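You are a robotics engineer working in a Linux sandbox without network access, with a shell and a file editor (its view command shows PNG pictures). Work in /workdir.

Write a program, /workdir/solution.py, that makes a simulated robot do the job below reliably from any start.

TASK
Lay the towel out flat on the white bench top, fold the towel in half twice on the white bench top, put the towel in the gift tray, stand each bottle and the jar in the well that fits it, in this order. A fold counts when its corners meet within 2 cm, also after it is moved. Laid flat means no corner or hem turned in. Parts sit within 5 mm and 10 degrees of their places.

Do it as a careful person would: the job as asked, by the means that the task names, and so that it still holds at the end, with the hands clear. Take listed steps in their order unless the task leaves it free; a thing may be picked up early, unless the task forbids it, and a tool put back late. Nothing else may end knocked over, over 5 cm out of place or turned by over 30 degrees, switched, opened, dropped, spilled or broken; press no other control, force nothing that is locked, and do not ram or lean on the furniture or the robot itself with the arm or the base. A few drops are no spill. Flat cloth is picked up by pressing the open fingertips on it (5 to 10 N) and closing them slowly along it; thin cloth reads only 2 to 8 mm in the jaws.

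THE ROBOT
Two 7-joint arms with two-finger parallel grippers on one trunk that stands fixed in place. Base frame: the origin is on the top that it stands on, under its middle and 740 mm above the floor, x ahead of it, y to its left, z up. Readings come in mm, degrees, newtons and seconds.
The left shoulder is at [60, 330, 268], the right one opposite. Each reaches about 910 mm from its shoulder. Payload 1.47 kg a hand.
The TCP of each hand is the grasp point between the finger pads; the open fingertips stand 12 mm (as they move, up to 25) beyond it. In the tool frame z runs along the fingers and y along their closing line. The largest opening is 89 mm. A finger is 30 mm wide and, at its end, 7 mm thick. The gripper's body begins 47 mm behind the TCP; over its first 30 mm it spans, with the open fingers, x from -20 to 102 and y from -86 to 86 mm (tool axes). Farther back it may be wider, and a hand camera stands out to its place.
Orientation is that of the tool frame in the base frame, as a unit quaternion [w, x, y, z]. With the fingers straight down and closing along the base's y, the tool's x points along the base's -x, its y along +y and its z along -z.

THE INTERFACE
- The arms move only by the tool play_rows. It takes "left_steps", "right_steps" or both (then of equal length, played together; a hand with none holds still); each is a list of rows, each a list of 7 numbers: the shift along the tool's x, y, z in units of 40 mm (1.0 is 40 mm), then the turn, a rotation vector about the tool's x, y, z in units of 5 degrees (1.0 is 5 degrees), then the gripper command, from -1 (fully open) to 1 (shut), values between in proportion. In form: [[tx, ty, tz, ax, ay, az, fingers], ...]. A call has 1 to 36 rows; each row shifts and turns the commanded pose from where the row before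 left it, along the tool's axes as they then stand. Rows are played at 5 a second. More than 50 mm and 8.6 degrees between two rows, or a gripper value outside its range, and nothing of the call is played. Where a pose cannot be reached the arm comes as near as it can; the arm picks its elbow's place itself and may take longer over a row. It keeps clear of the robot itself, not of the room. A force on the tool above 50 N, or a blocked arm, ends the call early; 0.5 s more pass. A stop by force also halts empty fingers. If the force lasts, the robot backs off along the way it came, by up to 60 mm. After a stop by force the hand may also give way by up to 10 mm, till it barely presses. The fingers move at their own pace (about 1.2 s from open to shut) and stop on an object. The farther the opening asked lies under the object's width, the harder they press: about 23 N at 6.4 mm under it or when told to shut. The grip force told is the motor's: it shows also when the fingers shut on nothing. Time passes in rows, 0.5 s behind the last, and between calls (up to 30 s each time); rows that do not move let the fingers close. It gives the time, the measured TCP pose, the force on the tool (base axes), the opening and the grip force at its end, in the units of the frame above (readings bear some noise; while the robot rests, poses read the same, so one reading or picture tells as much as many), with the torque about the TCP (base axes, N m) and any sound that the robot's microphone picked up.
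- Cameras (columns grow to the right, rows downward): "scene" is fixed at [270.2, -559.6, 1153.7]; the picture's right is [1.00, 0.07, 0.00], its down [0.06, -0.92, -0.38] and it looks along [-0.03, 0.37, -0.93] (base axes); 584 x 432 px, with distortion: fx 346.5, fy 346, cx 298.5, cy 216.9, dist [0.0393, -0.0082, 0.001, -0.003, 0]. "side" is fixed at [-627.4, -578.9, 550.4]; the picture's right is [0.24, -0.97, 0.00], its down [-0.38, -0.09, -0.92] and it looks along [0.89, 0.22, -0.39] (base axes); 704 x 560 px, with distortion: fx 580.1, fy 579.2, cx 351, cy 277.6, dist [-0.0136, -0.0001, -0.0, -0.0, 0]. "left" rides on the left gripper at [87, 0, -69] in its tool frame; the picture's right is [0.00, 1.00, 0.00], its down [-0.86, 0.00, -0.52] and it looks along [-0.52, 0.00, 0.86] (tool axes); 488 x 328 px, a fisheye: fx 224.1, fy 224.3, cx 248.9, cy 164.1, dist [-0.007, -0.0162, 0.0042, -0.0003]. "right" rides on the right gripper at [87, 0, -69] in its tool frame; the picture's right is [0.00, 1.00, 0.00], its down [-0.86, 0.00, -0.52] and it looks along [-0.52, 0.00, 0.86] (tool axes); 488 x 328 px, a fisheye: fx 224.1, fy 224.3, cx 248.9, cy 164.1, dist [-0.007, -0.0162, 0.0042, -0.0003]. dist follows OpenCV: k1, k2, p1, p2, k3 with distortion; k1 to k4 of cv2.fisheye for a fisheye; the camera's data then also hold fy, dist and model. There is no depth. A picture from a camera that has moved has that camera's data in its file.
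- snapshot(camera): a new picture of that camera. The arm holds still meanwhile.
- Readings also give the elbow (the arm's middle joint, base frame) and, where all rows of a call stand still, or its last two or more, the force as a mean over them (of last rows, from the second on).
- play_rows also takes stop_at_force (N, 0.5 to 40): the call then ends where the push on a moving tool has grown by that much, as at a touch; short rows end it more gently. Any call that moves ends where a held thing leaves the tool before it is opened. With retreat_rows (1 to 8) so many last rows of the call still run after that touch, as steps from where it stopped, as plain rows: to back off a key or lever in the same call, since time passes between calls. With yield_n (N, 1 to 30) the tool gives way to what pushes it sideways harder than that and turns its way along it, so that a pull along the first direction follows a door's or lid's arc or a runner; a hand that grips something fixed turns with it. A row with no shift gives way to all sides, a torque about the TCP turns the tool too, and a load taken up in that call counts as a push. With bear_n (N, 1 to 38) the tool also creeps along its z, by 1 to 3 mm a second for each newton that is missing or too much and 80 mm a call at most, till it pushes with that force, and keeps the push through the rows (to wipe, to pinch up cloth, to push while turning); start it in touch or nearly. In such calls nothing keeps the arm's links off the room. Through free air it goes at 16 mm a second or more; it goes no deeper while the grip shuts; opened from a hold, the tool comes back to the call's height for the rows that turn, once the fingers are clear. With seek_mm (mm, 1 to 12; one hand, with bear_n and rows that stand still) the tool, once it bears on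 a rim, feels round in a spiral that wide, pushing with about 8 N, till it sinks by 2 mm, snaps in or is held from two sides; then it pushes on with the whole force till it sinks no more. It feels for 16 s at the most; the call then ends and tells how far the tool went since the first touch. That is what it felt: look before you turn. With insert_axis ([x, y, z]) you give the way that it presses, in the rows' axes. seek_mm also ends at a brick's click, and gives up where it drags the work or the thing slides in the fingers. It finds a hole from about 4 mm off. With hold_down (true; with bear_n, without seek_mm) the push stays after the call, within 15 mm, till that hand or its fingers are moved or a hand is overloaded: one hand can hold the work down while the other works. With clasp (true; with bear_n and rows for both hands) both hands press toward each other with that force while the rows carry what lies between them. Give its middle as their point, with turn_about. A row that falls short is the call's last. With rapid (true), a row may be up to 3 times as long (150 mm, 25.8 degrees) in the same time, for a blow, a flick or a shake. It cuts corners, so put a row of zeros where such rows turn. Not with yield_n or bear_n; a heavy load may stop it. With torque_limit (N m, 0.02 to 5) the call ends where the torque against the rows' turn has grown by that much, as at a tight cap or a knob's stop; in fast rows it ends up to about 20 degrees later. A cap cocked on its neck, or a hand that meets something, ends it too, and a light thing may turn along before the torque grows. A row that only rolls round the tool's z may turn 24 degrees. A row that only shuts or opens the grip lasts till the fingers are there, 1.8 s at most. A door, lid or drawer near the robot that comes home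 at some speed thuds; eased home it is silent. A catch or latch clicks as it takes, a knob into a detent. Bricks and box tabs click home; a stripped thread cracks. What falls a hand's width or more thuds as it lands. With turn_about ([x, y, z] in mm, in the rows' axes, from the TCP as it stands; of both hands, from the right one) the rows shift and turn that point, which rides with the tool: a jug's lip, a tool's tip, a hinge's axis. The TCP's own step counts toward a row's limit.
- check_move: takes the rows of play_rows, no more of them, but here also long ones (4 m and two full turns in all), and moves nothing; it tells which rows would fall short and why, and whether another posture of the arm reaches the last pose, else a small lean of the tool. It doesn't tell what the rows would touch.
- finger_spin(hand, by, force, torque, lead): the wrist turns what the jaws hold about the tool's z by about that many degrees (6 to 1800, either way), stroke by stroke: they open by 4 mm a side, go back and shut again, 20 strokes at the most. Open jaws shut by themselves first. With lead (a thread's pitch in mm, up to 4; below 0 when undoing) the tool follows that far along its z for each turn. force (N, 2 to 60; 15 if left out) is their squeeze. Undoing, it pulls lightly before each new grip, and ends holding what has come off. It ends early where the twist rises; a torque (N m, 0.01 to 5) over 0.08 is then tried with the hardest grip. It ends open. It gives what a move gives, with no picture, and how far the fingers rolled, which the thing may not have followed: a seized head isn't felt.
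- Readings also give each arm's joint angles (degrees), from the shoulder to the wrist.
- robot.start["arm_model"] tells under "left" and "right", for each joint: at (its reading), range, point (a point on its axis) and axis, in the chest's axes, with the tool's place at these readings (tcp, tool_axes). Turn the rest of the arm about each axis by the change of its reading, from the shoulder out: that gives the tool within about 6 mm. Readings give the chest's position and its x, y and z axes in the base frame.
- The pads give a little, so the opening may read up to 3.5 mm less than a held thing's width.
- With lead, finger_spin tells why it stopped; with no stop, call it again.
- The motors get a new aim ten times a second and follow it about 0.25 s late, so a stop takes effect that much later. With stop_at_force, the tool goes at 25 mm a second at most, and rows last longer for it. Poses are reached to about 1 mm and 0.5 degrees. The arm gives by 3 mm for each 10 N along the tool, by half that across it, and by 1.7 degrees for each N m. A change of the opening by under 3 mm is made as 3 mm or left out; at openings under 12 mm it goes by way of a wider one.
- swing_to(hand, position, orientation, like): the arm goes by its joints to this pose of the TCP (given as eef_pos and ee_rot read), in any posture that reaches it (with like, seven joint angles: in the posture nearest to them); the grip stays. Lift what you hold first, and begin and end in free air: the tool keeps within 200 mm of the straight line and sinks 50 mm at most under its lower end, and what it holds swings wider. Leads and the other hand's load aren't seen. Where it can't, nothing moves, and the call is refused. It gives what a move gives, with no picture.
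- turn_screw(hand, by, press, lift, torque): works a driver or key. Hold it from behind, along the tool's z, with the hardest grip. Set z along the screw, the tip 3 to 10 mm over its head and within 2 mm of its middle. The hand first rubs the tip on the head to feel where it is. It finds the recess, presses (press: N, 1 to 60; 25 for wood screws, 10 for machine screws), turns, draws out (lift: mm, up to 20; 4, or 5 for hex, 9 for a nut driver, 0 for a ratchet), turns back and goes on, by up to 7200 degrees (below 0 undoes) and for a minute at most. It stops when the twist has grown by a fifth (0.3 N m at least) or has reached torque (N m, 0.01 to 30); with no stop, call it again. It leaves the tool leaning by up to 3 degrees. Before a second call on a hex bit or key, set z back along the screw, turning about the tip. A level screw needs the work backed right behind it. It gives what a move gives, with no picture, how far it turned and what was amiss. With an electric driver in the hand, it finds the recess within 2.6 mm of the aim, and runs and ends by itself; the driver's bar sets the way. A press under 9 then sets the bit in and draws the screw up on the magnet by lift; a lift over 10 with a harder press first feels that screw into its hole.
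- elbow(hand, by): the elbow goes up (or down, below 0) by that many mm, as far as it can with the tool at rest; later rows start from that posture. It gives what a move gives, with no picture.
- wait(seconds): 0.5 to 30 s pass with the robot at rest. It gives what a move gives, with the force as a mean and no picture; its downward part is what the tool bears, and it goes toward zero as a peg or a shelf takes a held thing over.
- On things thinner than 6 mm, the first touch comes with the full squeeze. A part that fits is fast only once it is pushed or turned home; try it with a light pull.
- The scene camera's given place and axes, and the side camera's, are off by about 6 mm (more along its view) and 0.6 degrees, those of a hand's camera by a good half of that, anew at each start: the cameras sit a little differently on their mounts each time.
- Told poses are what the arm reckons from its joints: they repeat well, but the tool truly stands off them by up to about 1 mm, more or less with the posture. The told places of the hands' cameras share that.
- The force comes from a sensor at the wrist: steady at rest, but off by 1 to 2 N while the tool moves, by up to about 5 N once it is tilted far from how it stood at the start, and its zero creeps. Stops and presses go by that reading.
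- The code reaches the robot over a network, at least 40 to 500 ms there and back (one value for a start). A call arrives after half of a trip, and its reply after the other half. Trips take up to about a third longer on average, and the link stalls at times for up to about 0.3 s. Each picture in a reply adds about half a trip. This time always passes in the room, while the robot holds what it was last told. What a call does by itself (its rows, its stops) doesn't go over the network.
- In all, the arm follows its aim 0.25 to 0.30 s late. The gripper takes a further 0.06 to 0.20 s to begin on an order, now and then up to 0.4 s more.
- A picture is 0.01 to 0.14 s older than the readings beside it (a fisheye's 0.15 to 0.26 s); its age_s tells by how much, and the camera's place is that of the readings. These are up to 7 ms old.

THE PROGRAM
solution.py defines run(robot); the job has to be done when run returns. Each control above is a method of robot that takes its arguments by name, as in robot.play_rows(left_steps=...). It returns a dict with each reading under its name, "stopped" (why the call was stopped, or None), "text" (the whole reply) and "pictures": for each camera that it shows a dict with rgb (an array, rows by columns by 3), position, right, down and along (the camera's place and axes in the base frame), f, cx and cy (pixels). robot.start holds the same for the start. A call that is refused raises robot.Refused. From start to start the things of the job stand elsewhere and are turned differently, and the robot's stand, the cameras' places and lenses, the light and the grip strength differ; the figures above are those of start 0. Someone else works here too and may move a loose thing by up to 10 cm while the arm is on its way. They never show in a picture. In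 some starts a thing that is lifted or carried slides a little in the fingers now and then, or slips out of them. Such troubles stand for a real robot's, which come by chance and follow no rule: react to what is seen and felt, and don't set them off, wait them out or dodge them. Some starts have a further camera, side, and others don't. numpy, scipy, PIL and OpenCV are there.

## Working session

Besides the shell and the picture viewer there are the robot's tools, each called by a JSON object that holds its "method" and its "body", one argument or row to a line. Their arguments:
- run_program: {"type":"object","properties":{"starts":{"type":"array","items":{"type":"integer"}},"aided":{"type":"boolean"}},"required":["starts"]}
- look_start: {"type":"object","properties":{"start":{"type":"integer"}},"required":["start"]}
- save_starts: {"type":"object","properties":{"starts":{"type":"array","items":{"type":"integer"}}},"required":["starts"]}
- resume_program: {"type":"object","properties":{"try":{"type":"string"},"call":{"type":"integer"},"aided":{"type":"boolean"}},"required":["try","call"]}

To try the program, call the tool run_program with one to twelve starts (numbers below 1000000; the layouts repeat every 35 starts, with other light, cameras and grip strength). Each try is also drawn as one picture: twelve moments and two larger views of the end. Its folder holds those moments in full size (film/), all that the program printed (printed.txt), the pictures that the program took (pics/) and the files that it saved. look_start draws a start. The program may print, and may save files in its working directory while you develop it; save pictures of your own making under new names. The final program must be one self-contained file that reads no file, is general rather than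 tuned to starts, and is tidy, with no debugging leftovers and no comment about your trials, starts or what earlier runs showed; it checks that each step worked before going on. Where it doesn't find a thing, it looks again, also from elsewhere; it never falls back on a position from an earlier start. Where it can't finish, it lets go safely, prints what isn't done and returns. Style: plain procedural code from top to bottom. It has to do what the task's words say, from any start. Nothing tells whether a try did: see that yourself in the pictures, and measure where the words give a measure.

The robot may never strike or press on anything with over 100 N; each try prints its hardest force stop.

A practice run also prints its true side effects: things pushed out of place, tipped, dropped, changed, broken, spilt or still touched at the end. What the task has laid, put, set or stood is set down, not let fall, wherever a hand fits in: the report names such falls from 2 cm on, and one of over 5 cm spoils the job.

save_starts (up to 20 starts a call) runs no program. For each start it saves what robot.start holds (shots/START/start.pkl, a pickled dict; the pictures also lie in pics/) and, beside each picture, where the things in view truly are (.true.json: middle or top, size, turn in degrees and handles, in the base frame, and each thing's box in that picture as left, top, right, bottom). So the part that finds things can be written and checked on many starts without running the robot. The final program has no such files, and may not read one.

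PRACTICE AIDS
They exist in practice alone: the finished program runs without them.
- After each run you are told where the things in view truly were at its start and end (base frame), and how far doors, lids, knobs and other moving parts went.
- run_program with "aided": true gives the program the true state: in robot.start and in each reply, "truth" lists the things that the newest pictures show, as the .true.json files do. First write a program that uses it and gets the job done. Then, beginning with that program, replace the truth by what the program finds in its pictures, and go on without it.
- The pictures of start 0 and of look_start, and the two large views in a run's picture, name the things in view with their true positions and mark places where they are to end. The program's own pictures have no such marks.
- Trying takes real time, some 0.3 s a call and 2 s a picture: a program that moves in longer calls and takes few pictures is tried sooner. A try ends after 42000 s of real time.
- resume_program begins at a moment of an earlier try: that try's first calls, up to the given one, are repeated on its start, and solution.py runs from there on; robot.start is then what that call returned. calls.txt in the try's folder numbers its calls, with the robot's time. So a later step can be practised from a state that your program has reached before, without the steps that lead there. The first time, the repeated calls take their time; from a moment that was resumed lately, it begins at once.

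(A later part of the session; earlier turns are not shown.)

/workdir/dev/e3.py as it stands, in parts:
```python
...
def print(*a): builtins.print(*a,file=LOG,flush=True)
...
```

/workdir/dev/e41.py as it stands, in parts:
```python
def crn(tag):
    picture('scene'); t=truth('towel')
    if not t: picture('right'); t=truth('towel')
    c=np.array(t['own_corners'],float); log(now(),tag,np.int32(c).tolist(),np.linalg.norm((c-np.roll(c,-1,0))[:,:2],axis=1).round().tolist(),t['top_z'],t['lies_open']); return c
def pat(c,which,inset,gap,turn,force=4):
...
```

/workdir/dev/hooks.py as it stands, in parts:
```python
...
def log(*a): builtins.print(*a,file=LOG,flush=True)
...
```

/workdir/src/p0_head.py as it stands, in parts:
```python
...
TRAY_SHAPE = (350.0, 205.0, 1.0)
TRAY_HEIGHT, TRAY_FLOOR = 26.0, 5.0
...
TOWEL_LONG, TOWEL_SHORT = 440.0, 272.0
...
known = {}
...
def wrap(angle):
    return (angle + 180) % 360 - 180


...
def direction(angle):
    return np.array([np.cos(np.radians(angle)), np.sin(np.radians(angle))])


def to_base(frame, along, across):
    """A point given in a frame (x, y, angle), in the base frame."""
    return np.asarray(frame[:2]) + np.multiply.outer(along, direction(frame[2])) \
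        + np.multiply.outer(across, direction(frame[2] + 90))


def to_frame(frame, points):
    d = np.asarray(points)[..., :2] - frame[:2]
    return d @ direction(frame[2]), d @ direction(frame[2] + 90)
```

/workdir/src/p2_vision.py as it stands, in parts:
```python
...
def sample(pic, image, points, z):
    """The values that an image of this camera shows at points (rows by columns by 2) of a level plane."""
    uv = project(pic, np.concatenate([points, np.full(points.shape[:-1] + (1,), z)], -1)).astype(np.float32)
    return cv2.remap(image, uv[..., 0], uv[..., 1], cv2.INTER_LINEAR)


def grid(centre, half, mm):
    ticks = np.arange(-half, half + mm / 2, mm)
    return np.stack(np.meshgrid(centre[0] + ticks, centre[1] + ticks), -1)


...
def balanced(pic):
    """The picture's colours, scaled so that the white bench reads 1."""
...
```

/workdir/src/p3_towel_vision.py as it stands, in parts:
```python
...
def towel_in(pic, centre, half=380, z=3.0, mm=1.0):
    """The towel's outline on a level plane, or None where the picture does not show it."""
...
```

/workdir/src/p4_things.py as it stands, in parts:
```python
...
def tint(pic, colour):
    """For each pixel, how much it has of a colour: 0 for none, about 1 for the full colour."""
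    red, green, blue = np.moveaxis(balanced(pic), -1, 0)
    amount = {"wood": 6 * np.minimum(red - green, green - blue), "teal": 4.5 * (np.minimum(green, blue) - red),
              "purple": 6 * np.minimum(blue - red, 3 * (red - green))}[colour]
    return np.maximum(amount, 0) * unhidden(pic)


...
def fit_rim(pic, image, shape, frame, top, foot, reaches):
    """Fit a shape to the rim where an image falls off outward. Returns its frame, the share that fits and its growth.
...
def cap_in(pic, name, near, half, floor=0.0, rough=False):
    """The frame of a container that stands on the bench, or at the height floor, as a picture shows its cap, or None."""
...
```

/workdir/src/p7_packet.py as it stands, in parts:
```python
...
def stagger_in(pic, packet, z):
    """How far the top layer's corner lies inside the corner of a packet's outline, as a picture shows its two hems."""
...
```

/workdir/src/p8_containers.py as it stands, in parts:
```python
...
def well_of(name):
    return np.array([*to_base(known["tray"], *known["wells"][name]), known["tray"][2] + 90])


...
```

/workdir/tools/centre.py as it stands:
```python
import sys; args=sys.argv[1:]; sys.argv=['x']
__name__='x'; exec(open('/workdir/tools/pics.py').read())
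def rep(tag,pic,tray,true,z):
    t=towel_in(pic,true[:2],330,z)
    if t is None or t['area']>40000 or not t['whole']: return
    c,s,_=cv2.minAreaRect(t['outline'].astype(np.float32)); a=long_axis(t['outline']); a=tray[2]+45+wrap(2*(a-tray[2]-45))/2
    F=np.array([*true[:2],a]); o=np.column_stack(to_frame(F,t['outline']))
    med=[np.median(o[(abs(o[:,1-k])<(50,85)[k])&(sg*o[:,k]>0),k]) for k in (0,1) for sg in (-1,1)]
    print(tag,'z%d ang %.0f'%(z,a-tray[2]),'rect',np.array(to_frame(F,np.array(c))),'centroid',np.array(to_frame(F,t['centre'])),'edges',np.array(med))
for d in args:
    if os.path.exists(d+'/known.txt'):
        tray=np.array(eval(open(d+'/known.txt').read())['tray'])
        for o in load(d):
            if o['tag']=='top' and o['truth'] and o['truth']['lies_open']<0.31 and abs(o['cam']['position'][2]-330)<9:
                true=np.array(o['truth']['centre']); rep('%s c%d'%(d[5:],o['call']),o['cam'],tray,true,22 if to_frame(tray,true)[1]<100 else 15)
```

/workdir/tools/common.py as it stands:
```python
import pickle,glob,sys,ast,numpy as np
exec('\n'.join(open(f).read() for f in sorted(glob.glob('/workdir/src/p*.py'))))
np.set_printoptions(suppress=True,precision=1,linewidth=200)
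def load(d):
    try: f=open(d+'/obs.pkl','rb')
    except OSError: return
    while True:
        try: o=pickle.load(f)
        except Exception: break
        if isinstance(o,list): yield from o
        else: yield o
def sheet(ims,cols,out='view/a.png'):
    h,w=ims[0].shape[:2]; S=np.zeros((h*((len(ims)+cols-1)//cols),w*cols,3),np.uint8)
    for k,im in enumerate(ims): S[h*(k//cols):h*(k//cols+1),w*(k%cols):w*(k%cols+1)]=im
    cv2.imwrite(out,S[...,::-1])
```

```bash
cd /workdir && grep -E "^\[c(1[6-9].|2[0-2].) " runs/101_start37/log.txt | cut -c1-200; python3 - <<'E'
import cv2,numpy as np
ims=[cv2.imread('runs/101_start37/pics/%d_right.png'%n) for n in (233,235,242,248,255,259)]
cv2.imwrite('view/a.png',np.vstack([np.hstack(ims[:3]),np.hstack(ims[3:])]))
E
```

```text
[c161 441s] packet True [-34.1, 0.1] [144.6, 214.1] fill 0.91 0.3 true [-33.5, 1.9] 13
[c163 444s] #14 stagger 11.0 ([[0, 0, 8], [-2, -1, 13], [2, 0, 18], [-11, -3, 32]], 13)
[c163 444s] PACK True 13
[c165 447s] tray [310.3, -553.2, 0.5] ([310.0, -552.0, 13.0], -90.0, 0)
[c170 454s] look shampoo bottle ([41.8, -653.8, 160.2], 0.0, 0) ([42.0, -653.0, 51.0], -20.0, 0)
[c173 458s] look jar ([136.9, -795.0, -0.2], 0.0, 0) ([137.0, -794.0, 23.0], 92.0, 0)
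[c176 461s] look conditioner bottle ([231.5, -705.9, 0.1], 0.0, 0) ([231.0, -705.0, 44.0], 61.0, 0)
[c178 464s] look conditioner bottle ([231.5, -705.6, -0.1], 0.0, 0) ([231.0, -705.0, 44.0], 61.0, 0)
[c186 479s] take conditioner bottle ([231.5, -705.6, 56.0, -60.1, 0.0, 0.0], 32.0, 180, 'm', 50.0, 'ahead', 0.1) r [231, -705, 76, -60] gap 31.2/17N F[0, 0, -1]
[c188 485s] well conditioner bottle [449.9, -485.8, 90.5] [449.5, -486.2, 90.5] ([449.0, -421.0, 86.0], 30.0, 1)
[c192 494s] seat conditioner bottle r [450, -486, 63, -90] gap 47.7/0N F[0, 0, 0]
[c195 498s] look conditioner bottle ([449.9, -485.8, -0.0], 5.0, 0) ([450.0, -485.0, 49.0], 29.0, 0)
[c199 506s] look jar ([137.2, -795.0, -0.0], 0.0, 0) ([137.0, -794.0, 23.0], 92.0, 0)
[c207 519s] take jar ([137.2, -795.0, 49.0, -75.0, 0.0, 0.0], 46.0, 180, 'm', 15.0, 'ahead', -0.6) r [137, -795, 69, -75] gap 46.1/27N F[0, 0, -1]
[c209 524s] well jar [450.3, -615.7, 90.5] [450.4, -615.9, 90.5] ([450.0, -548.0, 67.0], 78.0, 0)
[c213 533s] seat jar r [450, -616, 54, -89] gap 62.1/0N F[0, 0, 0]
[c216 537s] look jar ([450.6, -615.0, 0.1], 5.0, 0) ([450.0, -614.0, 28.0], 78.0, 0)
[c219 542s] look shampoo bottle ([41.9, -654.0, 161.1], 0.0, 0) ([42.0, -653.0, 51.0], -20.0, 0)
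[c227 558s] take shampoo bottle ([41.9, -654.0, 74.0, -18.9, 0.0, 0.0], 26.0, 180, 'm', 32.0, 'ahead', -0.3) r [42, -654, 95, -19] gap 25.3/26N F[0, 0, -1]
```

View /workdir/view/a.png

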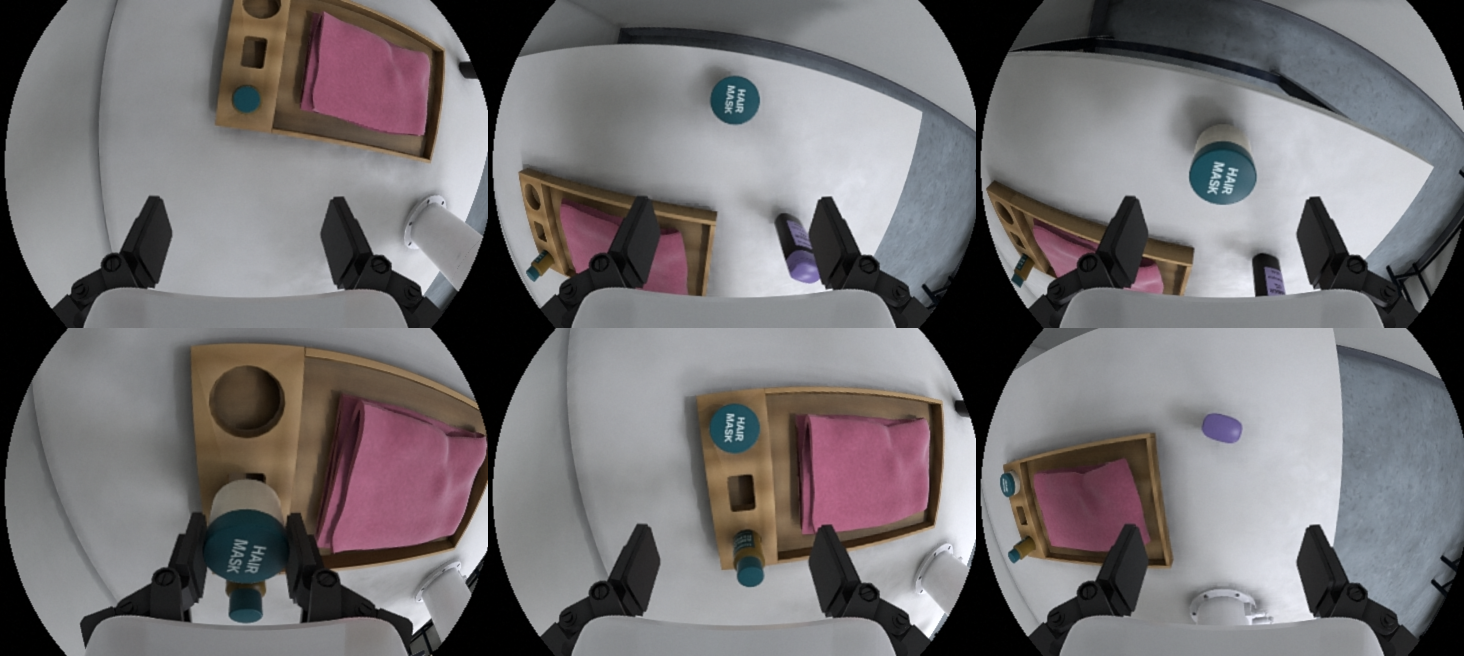

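```bash
cd /workdir && cat > /tmp/a.py <<'E'
exec(open('tools/common.py').read())
for d,cs in (('runs/101_start37',(199,216,219)),('runs/101_start69',range(170,205))):
    K=eval(open(d+'/known.txt').read()); known.update(tray=np.array(K['tray']),bench=np.array(K['bench']),wells=K['wells'],places={})
    for o in load(d):
        if o['call'] in cs and o['tag']=='cont':
            print(d,o['call'],o['what'],cap_in(o['cam'],'conditioner bottle',well_of('conditioner bottle')[:2],130,5.0),well_of('conditioner bottle'))
E
python3 /tmp/a.py; grep -hE "take shampoo|well shampoo" runs/10[01]_*/log.txt runs/095*/log.txt runs/084*/log.txt | grep -v "bottle None" | cut -c1-170
```

```text
runs/101_start37 199 jar None [ 450.1 -484.8   90.1]
runs/101_start37 216 jar [ 449.8 -486.6   -0.1] [ 450.1 -484.8   90.1]
runs/101_start37 219 shampoo bottle None [ 450.1 -484.8   90.1]
runs/101_start69 182 jar None [ 590.1 -166.8  134.8]
runs/101_start69 184 jar None [ 590.1 -166.8  134.8]
runs/101_start69 201 jar None [ 590.1 -166.8  134.8]
runs/101_start69 203 shampoo bottle None [ 590.1 -166.8  134.8]
[c257 515s] take shampoo bottle ([310.2, -353.5, 74.0, 32.6, 0.0, 0.0], 26.0, 0, 'm', 28.9, 'ahead', -0.3) r [310, -352, 93, 33] gap 25.2/19N F[0, 0, -1]
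[c260 520s] well shampoo bottle [499.9, -193.9, 90.1] [499.1, -193.5, 90.1] ([499.0, -259.0, 119.0], 91.0, 1)
[c293 573s] take shampoo bottle ([752.6, -509.8, 77.1, -58.2, 12.0, 0.0], 26.0, 180, 'm', 20.2, 'ahead', 0.3) r [753, -509, 96, -58] gap 25.2/18N F[-1, 0, -1]
[c295 577s] well shampoo bottle [701.1, -276.8, 135.3] [704.4, -279.6, 135.3] ([644.0, -222.0, 160.0], -46.0, 0)
[c227 558s] take shampoo bottle ([41.9, -654.0, 74.0, -18.9, 0.0, 0.0], 26.0, 180, 'm', 32.0, 'ahead', -0.3) r [42, -654, 95, -19] gap 25.3/26N F[0, 0, -1]
[c239 582s] well shampoo bottle [452.4, -463.0, 99.4] [452.6, -463.8, 103.3] ([444.0, -427.0, 229.0], -81.0, 11)
[c217 470s] take shampoo bottle ([200.6, -483.6, 74.0, -46.3, 0.0, 0.0], 26.0, 180, 'm', 24.8, 'ahead', 0.4) r [200, -483, 94, -46] gap 25.2/17N F[0, 0, 0]
[c220 476s] well shampoo bottle [499.9, -294.3, 90.2] [499.7, -295.6, 90.2] ([379.0, -451.0, 13.0], 130.0, 90)
[c238 506s] take shampoo bottle ([369.9, -458.8, 32.0, 40.0, -25.0, 0.0], 38.0, None, 'm', 11.9, 'ahead', 10.2) r [370, -459, 52, 40] gap 37.6/27N F[0, 0, 0]
[c256 542s] take shampoo bottle ([316.3, -500.7, 74.0, -42.9, 0.0, 0.0], 26.0, 180, 'm', 31.6, 'ahead', -0.7) r [317, -500, 95, -43] gap 25.2/23N F[1, 0, 0]
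[c258 548s] well shampoo bottle [500.1, -294.8, 90.2] [499.7, -295.6, 90.2] ([499.0, -233.0, 155.0], -90.0, 1)
[c227 445s] take shampoo bottle ([276.1, -494.1, 74.0, -58.5, 0.0, 0.0], 26.0, 180, 'm', 30.0, 'ahead', -0.2) r [276, -494, 94, -59] gap 25.2/18N F[0, 0, -1]
[c232 453s] well shampoo bottle [500.7, -245.4, 90.3] [500.8, -244.7, 90.3] ([501.0, -181.0, 159.0], -89.0, 0)
[c360 848s] take shampoo bottle ([265.7, -813.8, 74.0, -108.8, 0.0, 0.0], 26.0, 180, 'm', 31.2, 'ahead', 0.4) r [266, -814, 94, -109] gap 25.2/24N F[0, 0, 0]
[c362 853s] well shampoo bottle [500.1, -594.2, 90.4] [500.1, -596.0, 90.4] ([501.0, -533.0, 158.0], 90.0, 0)
[c230 482s] take shampoo bottle ([170.4, -321.2, 80.1, -1.1, -24.0, 0.0], 45.9, None, 'm', 11.8, 'ahead', 0.1) r [170, -322, 99, -1] gap 36.9/27N F[0, 0, 0]
[c246 510s] take shampoo bottle ([331.3, -335.4, 74.0, 60.5, 0.0, 0.0], 26.0, 0, 'm', 29.0, 'ahead', 1.1) r [331, -336, 95, 61] gap 25.1/18N F[1, 0, -1]
[c249 515s] well shampoo bottle [500.1, -144.5, 90.3] [499.9, -144.3, 90.3] ([501.0, -207.0, 116.0], 89.0, 1)
[c211 415s] take shampoo bottle ([736.7, -365.3, 74.0, -9.6, 0.0, 0.0], 26.0, 180, 'm', 19.1, 'ahead', 0.0) r [736, -366, 94, -10] gap 25.2/16N F[0, 0, 0]
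[c223 432s] well shampoo bottle [590.7, -156.1, 142.2] [591.6, -156.2, 145.5] ([558.0, -133.0, 237.0], -38.0, 16)
[c231 509s] take shampoo bottle ([7.7, -561.8, 74.0, -167.0, 0.0, 0.0], 26.0, 180, 'm', 30.3, 'ahead', 0.8) r [8, -561, 94, -167] gap 25.2/17N F[0, 0, 0]
[c233 514s] well shampoo bottle [400.0, -495.9, 90.0] [399.3, -495.4, 90.0] ([400.0, -434.0, 158.0], 89.0, 1)
[c128 171s] take shampoo bottle ([575.5, -285.0, 74.0, 61.6, 0.0, 0.0], 26.0, 0, 'm', 18.7, 'ahead', -0.5) r [575, -284, 94, 62] gap 25.2/17N F[0, 0, -1]
[c131 173s] well shampoo bottle [499.6, -194.6, 90.3] [500.7, -192.6, 90.3] ([636.0, -308.0, 13.0], 70.0, 90)
[c147 198s] take shampoo bottle ([635.5, -307.0, 32.0, 160.0, 0.0, 0.0], 38.0, None, 'm', 12.5, 'ahead', -0.5) r [635, -307, 52, 160] gap 37.2/27N F[0, 0, -1]
[c167 231s] take shampoo bottle ([328.1, -393.9, 32.0, -120.0, -25.0, 0.0], 38.0, None, 'm', 74.4, 'ahead', -9.5) r [328, -394, 52, -120] gap 38.1/27N F[0, -2, 0]
[c132 190s] take shampoo bottle ([460.3, -299.9, 74.0, 39.8, 0.0, 0.0], 26.0, 0, 'm', 29.5, 'ahead', 0.6) r [460, -300, 94, 40] gap 25.2/20N F[0, 0, 0]
[c135 194s] well shampoo bottle [499.8, -143.7, 89.9] [500.2, -143.8, 89.9] ([500.0, -207.0, 118.0], -90.0, 0)
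[c93 158s] take shampoo bottle ([170.7, -321.4, 80.1, -0.0, -24.0, 0.0], 45.9, None, 'm', 12.5, 'ahead', 0.4) r [170, -322, 101, 0] gap 36.3/27N F[0, 0, -1]
[c112 190s] take shampoo bottle ([331.1, -334.2, 74.0, 58.7, 0.0, 0.0], 26.0, 0, 'm', 30.2, 'ahead', 0.4) r [331, -335, 95, 59] gap 25.1/17N F[0, 0, 0]
[c114 194s] well shampoo bottle [500.2, -143.2, 90.1] [500.3, -143.7, 90.1] ([500.0, -240.0, 79.0], 88.0, 31)
[c134 226s] take shampoo bottle ([500.3, -177.7, 64.5, 90.0, 15.0, 0.0], 26.0, None, 'm', 6.7, 'ahead', -20.6) r [501, -177, 84, 90] gap 24.8/17N F[0, 0, -1]
[c157 267s] take shampoo bottle ([337.0, -322.3, 32.0, -110.0, -25.0, 0.0], 26.0, None, 'm', 113.4, 'ahead', -10.5) r [337, -323, 52, -110] gap 25.7/18N F[0, 0, -1]
[c178 305s] take shampoo bottle ([326.8, -347.1, 74.0, 69.3, 0.0, 0.0], 26.0, 0, 'm', 32.6, 'ahead', 0.3) r [327, -348, 94, 69] gap 25.1/16N F[0, 0, -1]
[c180 309s] well shampoo bottle [499.8, -143.2, 90.1] [500.3, -143.7, 90.1] ([500.0, -206.0, 116.0], -89.0, 0)
```

```bash
cd /workdir && cat > /tmp/a.py <<'E'
exec(open('tools/common.py').read())
for d,last in (('runs/101_start37',219),('runs/101_start69',203)):
    K=eval(open(d+'/known.txt').read()); known.update(tray=np.array(K['tray']),bench=np.array(K['bench']),wells=K['wells'],places={})
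    for o in load(d):
        if last-25<o['call']<=last and o['tag']=='cont':
            w=well_of('conditioner bottle')[:2]
            print(d,o['call'],o['what'],[None if f is None else np.int32(f[:2]-w).tolist() for f in (cap_in(o['cam'],'conditioner bottle',w+s,130,5.0) for s in itertools.product((-1,-.3,.4),repeat=2))])
E
python3 /tmp/a.py; grep -E "^(19[3-9]|2[01].) " runs/101_start37/calls.txt | tr '\n' ';'; ls runs/101_start37/pics | grep png | awk -F_ '$1>225 && $1<290' | tr '\n' ' '; python3 - <<'E'
import cv2,numpy as np
ims=[cv2.imread('runs/101_start37/pics/%d_right.png'%n) for n in (263,269,272,274)]
cv2.imwrite('view/a.png',np.vstack([np.hstack(ims[:2]),np.hstack(ims[2:])]))
E
```

```text
runs/101_start37 195 conditioner bottle [[0, -1], [0, -1], [0, -1], [0, -1], [0, -1], [0, -1], [0, -1], [0, -1], [0, -1]]
runs/101_start37 199 jar [None, None, None, None, None, None, None, None, None]
runs/101_start37 216 jar [[0, -1], [0, -1], [0, -1], [0, -1], [0, -1], [0, -1], [0, -1], [0, -1], [0, -1]]
runs/101_start37 219 shampoo bottle [[-62, -133], None, None, [-62, -133], None, None, None, None, None]
runs/101_start69 182 jar [None, None, None, None, None, None, None, None, None]
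runs/101_start69 184 jar [None, None, None, None, None, None, None, None, None]
runs/101_start69 201 jar [None, None, None, None, None, None, None, None, None]
runs/101_start69 203 shampoo bottle [None, None, None, None, [98, -109], None, None, None, None]
193 495.6 s play_rows;194 497.8 s play_rows;195 498.1 s snapshot;196 502.3 s play_rows;197 502.7 s snapshot;198 504.2 s play_rows;199 506.2 s swing_to;200 508.7 s play_rows;201 509.1 s check_move;202 510.6 s play_rows;203 510.9 s snapshot;204 512.4 s play_rows;205 515.1 s play_rows;206 517.4 s play_rows;207 518.7 s play_rows;208 524.0 s play_rows;209 524.4 s snapshot;210 526.5 s play_rows;211 527.6 s play_rows;212 531.0 s play_rows;213 533.1 s play_rows;214 535.2 s play_rows;215 537.4 s play_rows;216 537.8 s snapshot;217 541.2 s play_rows;218 542.5 s play_rows;219 542.8 s snapshot;226_right.png 233_right.png 235_right.png 242_right.png 248_right.png 255_right.png 259_right.png 263_right.png 269_right.png 272_right.png 274_right.png 276_right.png 278_right.png 280_right.png 
```

View /workdir/view/a.png

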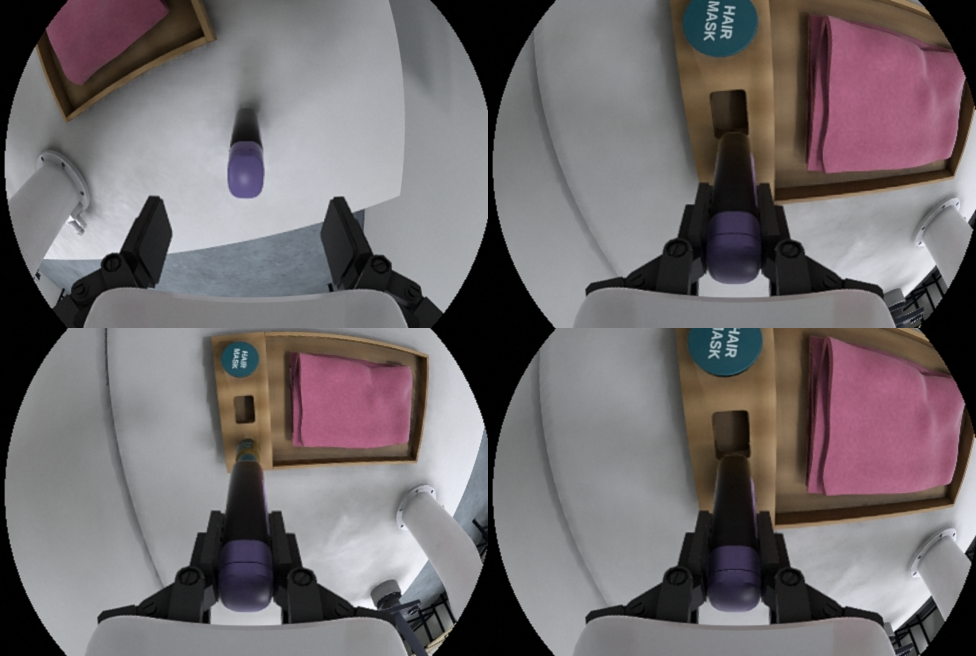

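```bash
cd /workdir; python3 tools/centre.py runs/101* | grep -E "ang -?[0-9] "; grep -E "look area|span|let_go|pinch" runs/101_start42/log.txt | tail -6 | cut -c1-200; grep -E "packet|tray" runs/101_start51/log.txt | cut -c1-200; cat > /tmp/a.py <<'E'
exec(open('tools/common.py').read())
ims=[]
for d,ks in (('runs/101_start42',(4,)),('runs/101_start51',(28,29,12))):
    O=list(load(d))
    for k in ks: ims.append(cv2.resize(O[k]['cam']['rgb'][:250,80:420],None,fx=2.4,fy=2.4,interpolation=cv2.INTER_CUBIC))
sheet(ims,2)
E
python3 /tmp/a.py
```

```text
101_start37 c154 z22 ang 1 rect [-3.5 -3.1] centroid [-1.8 -2.2] edges [-106.8  102.   -70.3   65.8]
101_start37 c161 z22 ang 0 rect [-1.8 -2.2] centroid [-0.6 -1.9] edges [-106.   104.   -70.1   66.3]
101_start42 c146 z22 ang 2 rect [-2.8 -2. ] centroid [-2.5 -0.2] edges [-102.7   99.1  -67.1   67.8]
101_start50 c153 z22 ang 1 rect [-1.5 -2. ] centroid [-1.1 -1.8] edges [-105.3  102.4  -68.    65.2]
101_start51 c120 z22 ang 4 rect [1.1 0.1] centroid [2.1 0.2] edges [-96.5 101.2 -66.9  69.1]
101_start51 c127 z22 ang 1 rect [ 1.6 -0.3] centroid [2.2 0.5] edges [-98.5 103.1 -66.4  69.7]
101_start51 c293 z22 ang -1 rect [-1.5 -4.2] centroid [ 1.1 -1.8] edges [-106.   104.1  -69.4   66.2]
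101_start60 c145 z22 ang -1 rect [-1.5 -1.9] centroid [ 0.6 -0.8] edges [-103.   103.   -67.5   65.5]
101_start60 c156 z22 ang -1 rect [-1.6 -2.2] centroid [ 0.1 -1.2] edges [-105.5  103.8  -67.6   65.8]
101_start69 c126 z22 ang 0 rect [-6.5 -3.3] centroid [-4.1 -0.2] edges [-110.3  100.4  -69.1   66.8]
101_start69 c132 z22 ang -0 rect [-4.8 -4.4] centroid [-3.1 -1.6] edges [-110.3  102.5  -70.6   66.2]
[c75 176s] #3 look area 0.38 True ([[587, 297, 9], [408, 108, 3], [509, 5, 26], [502, 117, 3]], 0.39, 39.0)
[c80 196s]  pinch True l [594, 286, 50, 0] gap 2.8/28N F[-1, -1, 0] r [430, 111, 47, 88] gap 4.4/27N F[1, 1, 0]
[c84 204s]  span 229 l [359, 219, 490, 44] gap 2.8/28N F[0, -1, 0] r [360, -19, 490, 135] gap 4.4/28N F[0, 1, 0]
[c86 214s]  let_go l [630, 72, 32, 44] gap 2.4/28N F[0, 0, 0] r [628, -155, 31, 135] gap 4.4/28N F[0, 1, 2]
[c91 226s] #4 look area 0.97 True ([[642, 80, 3], [659, -177, 15], [246, -209, 35], [210, 52, 3]], 0.96, 37.0)
[c99 257s]  pinch True l [629, -51, 48, -167] gap 6.4/6N F[0, 0, 0] r [241, -82, 50, 13] gap 6.4/6N F[0, 0, 0]
[c3 6s] tray [361.2, -605.3, -0.4] ([360.0, -600.0, 13.0], -90.0, 0)
[c17 28s] tray [359.1, -600.0, 0.1] ([360.0, -600.0, 13.0], -90.0, 0)
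[c101 258s] packet True [-41.0, 411.4] [144.2, 223.8] fill 0.94 90.3 true [-40.6, 413.0] 14
[c114 292s] packet True [-34.6, 39.7] [144.7, 199.5] fill 0.86 57.8 true [-34.1, 35.0] 19
[c120 302s] packet True [-31.1, -2.7] [149.6, 204.5] fill 0.88 3.8 true [-33.1, -3.0] 21
[c127 318s] packet True [-33.9, -0.5] [147.0, 206.0] fill 0.90 1.0 true [-36.1, -1.0] 20
[c274 701s] packet True [-41.7, 405.8] [138.3, 224.7] fill 0.96 89.0 true [-42.6, 407.0] 11
[c287 735s] packet True [-36.5, 34.8] [144.8, 207.1] fill 0.87 59.1 true [-39.1, 33.0] 17
[c293 746s] packet True [-32.1, 1.2] [147.3, 224.3] fill 0.85 -1.3 true [-33.1, 3.0] 19
[c297 751s] tray [359.7, -602.7, 0.4] ([360.0, -602.0, 13.0], -90.0, 0)
```

View /workdir/view/a.png

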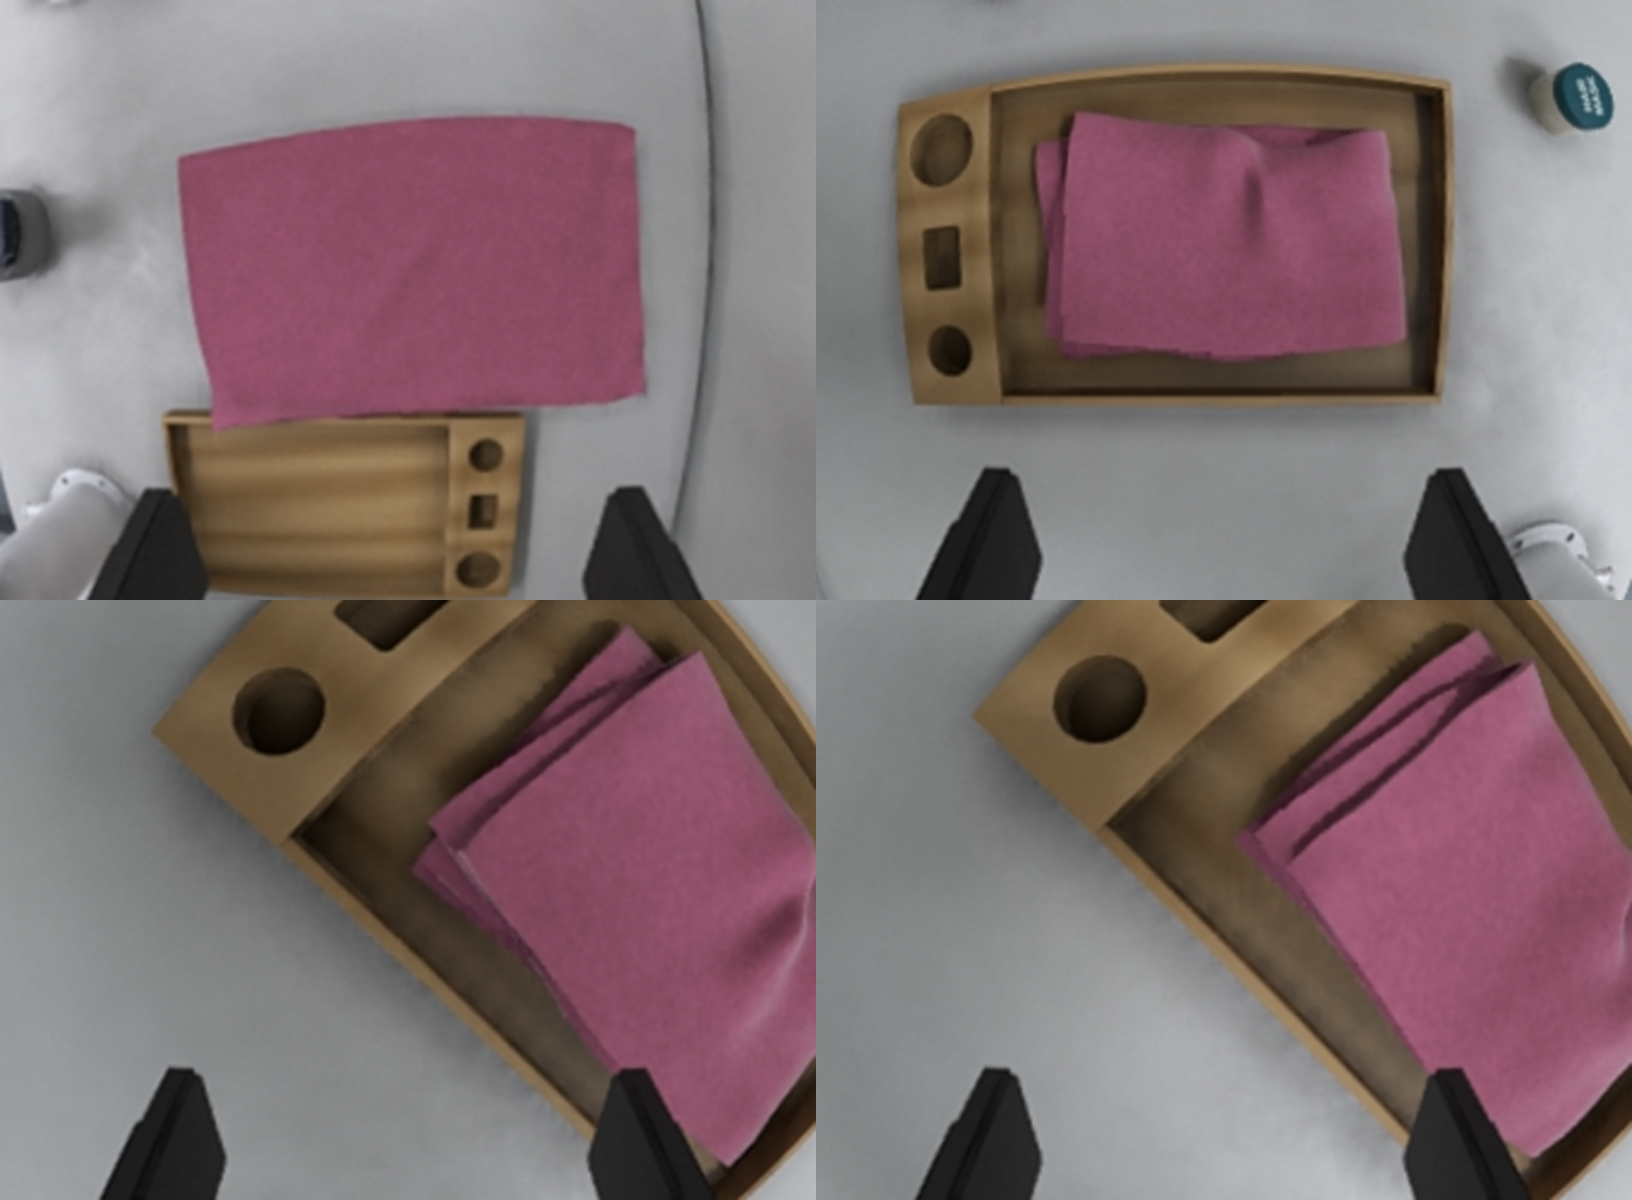

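```bash
cd /workdir && cat > tools/centre2.py <<'E'
exec(open('/workdir/tools/common.py').read())
import os
E=[]
for d in sys.argv[1:]:
    if not os.path.exists(d+'/known.txt'): continue
    K=eval(open(d+'/known.txt').read()); known.update(tray=np.array(K['tray']),wells=K['wells'])
    for o in load(d):
        if o['tag']=='top' and o['truth'] and o['truth']['lies_open']<0.31 and abs(o['cam']['position'][2]-330)<9 and abs(to_frame(known['tray'],np.array(o['truth']['centre']))[1])<12:
            g=[t for t in o['all'] if t['name']=='gift tray']
            if not g: continue
            T=np.array([*g[0]['centre'][:2],g[0]['yaw']+90]); true=np.array(to_frame(T,np.array(o['truth']['centre']))); pic=o['cam']
            t=towel_in(pic,T[:2],330,22.); c=np.array(cv2.minAreaRect(t['outline'].astype(np.float32))[0])
            F,share,gr=fit_rim(pic,tint(pic,'wood'),TRAY_SHAPE,known['tray'],TRAY_HEIGHT,0,(10,3))
            e=[np.array(to_frame(f,p))-true for f in (T,F) for p in (c,t['centre'])]; E.append(np.ravel(e))
            print(d[5:],o['call'],'yaw %4.0f'%wrap(o['poses']['right'][3]-T[2]),'tray err',np.array(to_frame(T,F)),'abs',*e[:2],'rel',*e[2:],'true',true)
E=np.array(E); E=np.hstack([E,(E[:,:2]+E[:,2:4])/2,(E[:,4:6]+E[:,6:8])/2]); print(E.mean(0)); print(E.std(0))
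E
python3 tools/centre2.py runs/07[57]* runs/088* runs/09* runs/10*
```

```text
075_start4 21 yaw  -90 tray err [0.1 2.4] abs [-3.5  0.5] [1.9 1.6] rel [-3.6 -1.8] [ 1.8 -0.8] true [-34.  -0.]
077_start0 33 yaw  -90 tray err [-0.8 -0. ] abs [-2.4 -1.7] [-1.8 -0.7] rel [-1.7 -1.8] [-1.  -0.8] true [-30.   2.]
088_start48 35 yaw  -90 tray err [-0.3  0.5] abs [-1.8  0.3] [ 3.6 -0. ] rel [-1.5 -0.2] [ 4.  -0.5] true [-34.  -0.]
088_start48 45 yaw  -90 tray err [-0.5  0.7] abs [-1.8  0.2] [ 4.1 -0.1] rel [-1.3 -0.4] [ 4.7 -0.7] true [-32.   2.]
092_start104 124 yaw  -90 tray err [0.1 0.3] abs [-2.8 -1.1] [ 0.2 -1.4] rel [-3.  -1.4] [ 0.  -1.8] true [-31.1   1.4]
095_start56 141 yaw  -90 tray err [0.2 0.6] abs [-1.2 -0.2] [0.2 0.9] rel [-1.4 -0.9] [-0.1  0.2] true [-32.   1.]
100_start41 146 yaw  -90 tray err [-0.1  0.4] abs [-3.5 -1.9] [ 0.3 -0.9] rel [-3.4 -2.3] [ 0.5 -1.3] true [-36.   2.]
100_start41 157 yaw   90 tray err [-0.2 -0.4] abs [-3.7 -2.1] [-1.  -1.4] rel [-3.5 -1.7] [-0.8 -1. ] true [-32.   2.]
100_start41 167 yaw  -90 tray err [0.2 0.4] abs [-2.7 -2.1] [-0.  -1.1] rel [-2.9 -2.5] [-0.2 -1.5] true [-32.   3.]
100_start44 168 yaw  -89 tray err [ 0.6 -0.2] abs [-4.2 -2.2] [-1.6 -1.5] rel [-4.8 -1.8] [-2.3 -1.1] true [-32.5   1.4]
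100_start44 174 yaw  -90 tray err [0.1 1. ] abs [-3.2 -1.3] [-1.3 -0.7] rel [-3.3 -2. ] [-1.4 -1.5] true [-31.1   2.8]
101_start37 154 yaw  -90 tray err [ 0.1 -1.2] abs [-3.4 -3.2] [-1.7 -2.3] rel [-3.5 -1.7] [-1.9 -0.8] true [-34.   3.]
101_start37 161 yaw  -90 tray err [ 0.6 -0.9] abs [-1.8 -2.2] [-0.6 -1.9] rel [-2.4 -1.1] [-1.2 -0.8] true [-33.   3.]
101_start42 146 yaw  -90 tray err [-0.1  0.1] abs [-2.7 -2.1] [-2.5 -0.3] rel [-2.6 -2.1] [-2.4 -0.3] true [-31.   2.]
101_start50 153 yaw  -90 tray err [ 1.7 -0.1] abs [-1.5 -2. ] [-1.1 -1.8] rel [-3.2 -1.7] [-2.8 -1.5] true [-32.   2.]
101_start51 120 yaw  -90 tray err [-0.9  0.5] abs [1.1 0.2] [2.1 0.3] rel [ 2.  -0.1] [3. 0.] true [-34.  -1.]
101_start51 127 yaw   90 tray err [-0.6  0.7] abs [ 1.6 -0.3] [2.2 0.5] rel [ 2.2 -0.8] [2.8 0. ] true [-37.   1.]
101_start51 293 yaw  -90 tray err [-0.1 -0.1] abs [-1.5 -4.2] [ 1.1 -1.8] rel [-1.5 -3.9] [ 1.2 -1.5] true [-34.   5.]
101_start60 145 yaw  -90 tray err [0.1 0. ] abs [-1.5 -1.9] [ 0.6 -0.8] rel [-1.6 -1.8] [ 0.5 -0.7] true [-37.  -0.]
101_start60 156 yaw   90 tray err [0.1 0.1] abs [-1.7 -2.1] [ 0.1 -1.2] rel [-1.7 -2. ] [ 0.  -1.2] true [-34.   2.]
101_start69 126 yaw  -90 tray err [-0.8 -0.6] abs [-6.5 -3.3] [-4.1 -0.3] rel [-5.7 -2.9] [-3.3  0.2] true [-30.4   0.7]
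101_start69 132 yaw  -90 tray err [-0.3 -1. ] abs [-4.8 -4.4] [-3.1 -1.6] rel [-4.5 -3.5] [-2.8 -0.7] true [-30.4   2.1]
[-2.4 -1.7 -0.1 -0.8 -2.4 -1.7 -0.1 -0.8 -1.3 -1.2 -1.2 -1.3]
[1.7 1.4 2.  1.  1.8 0.9 2.2 0.6 1.7 1.1 1.9 0.6]
```

```bash
cd /workdir && cat > tools/stag2.py <<'E'
exec(open('/workdir/tools/common.py').read())
def new(pic, packet, z):
    towel, top = towel_in(pic, to_base(packet, TOWEL_LONG / 4, TOWEL_SHORT / 4), 110, z), []
    outline, light = np.column_stack(to_frame(packet, towel["outline"])), np.log(balanced(pic).sum(-1) + 0.1)
    corner, depths = outline[outline.sum(1).argmax()], np.arange(0, 45, 0.5)
    for k, inward in enumerate(-np.eye(2)):
        hem = outline[(abs(corner[1 - k] - outline[:, 1 - k] - W0) < W1) & (abs(corner[k] - outline[:, k]) < 25)]
        lines = hem[:, None] + depths[:, None] * inward
        profile = sample(pic, light, to_base(packet, lines[..., 0], lines[..., 1]), z).mean(0)
        step = gaussian_filter1d(np.gradient(profile) - median_filter(np.gradient(profile), 25), 2)
        top.append(hem[:,k].mean()-depths[(step > 0.01) & (step == maximum_filter1d(step, 9))].max(initial=0))
    tips=np.array([top,*(outline[(outline@direction(a)).argmax()] for a in (20,45,70))])
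    return np.linalg.norm(tips[:,None]-tips,axis=-1).max(),tips
ims=[];R=[]
for d in sys.argv[1:]:
    for o in load(d):
        if o['tag']=='corner' and o['truth'] and 'packet' in o:
            pic,P,z=o['cam'],o['packet'],o['z']; c=np.array(o['truth']['own_corners']); c=c[np.argsort(c[:,2])]; true=np.linalg.norm(c[:,None,:2]-c[:,:2],axis=-1).max()
            old=stagger_in(pic,P,z); W0,W1=35,17; n1,tips=new(pic,P,z); W0,W1=28,12; n2,tips=new(pic,P,z); R.append((true,old,n1,n2))
            C=np.column_stack(to_frame(P,c)); m=C.mean(0)-12; g=grid(m,40,0.4); im=np.clip(sample(pic,balanced(pic),to_base(P,g[...,0],g[...,1]),z)*260,0,255).astype(np.uint8)[:200,:200].copy()
            for k,q in enumerate(C): cv2.circle(im,tuple(np.int32((q-m+40)/0.4).tolist()),2,(255,255,0) if k==3 else (0,255,255),-1)
            for k,q in enumerate(tips): cv2.drawMarker(im,tuple(np.int32((q-m+40)/0.4).tolist()),(0,0,0) if k else (0,0,255),0,7)
            cv2.putText(im,'%s t%.0f %.0f %.0f %.0f'%(d[5:].replace('start',''),*R[-1]),(2,12),0,0.42,(255,255,255),1); ims.append(im)
R=np.array(R); print((R[:,1:]-R[:,:1]).mean(0),(R[:,1:]-R[:,:1]).std(0)); sheet(ims,8)
E
python3 tools/stag2.py runs/088* runs/09* runs/10*
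```

```text
[-3.6 -4.  -3.9] [3.1 4.1 4. ]
```

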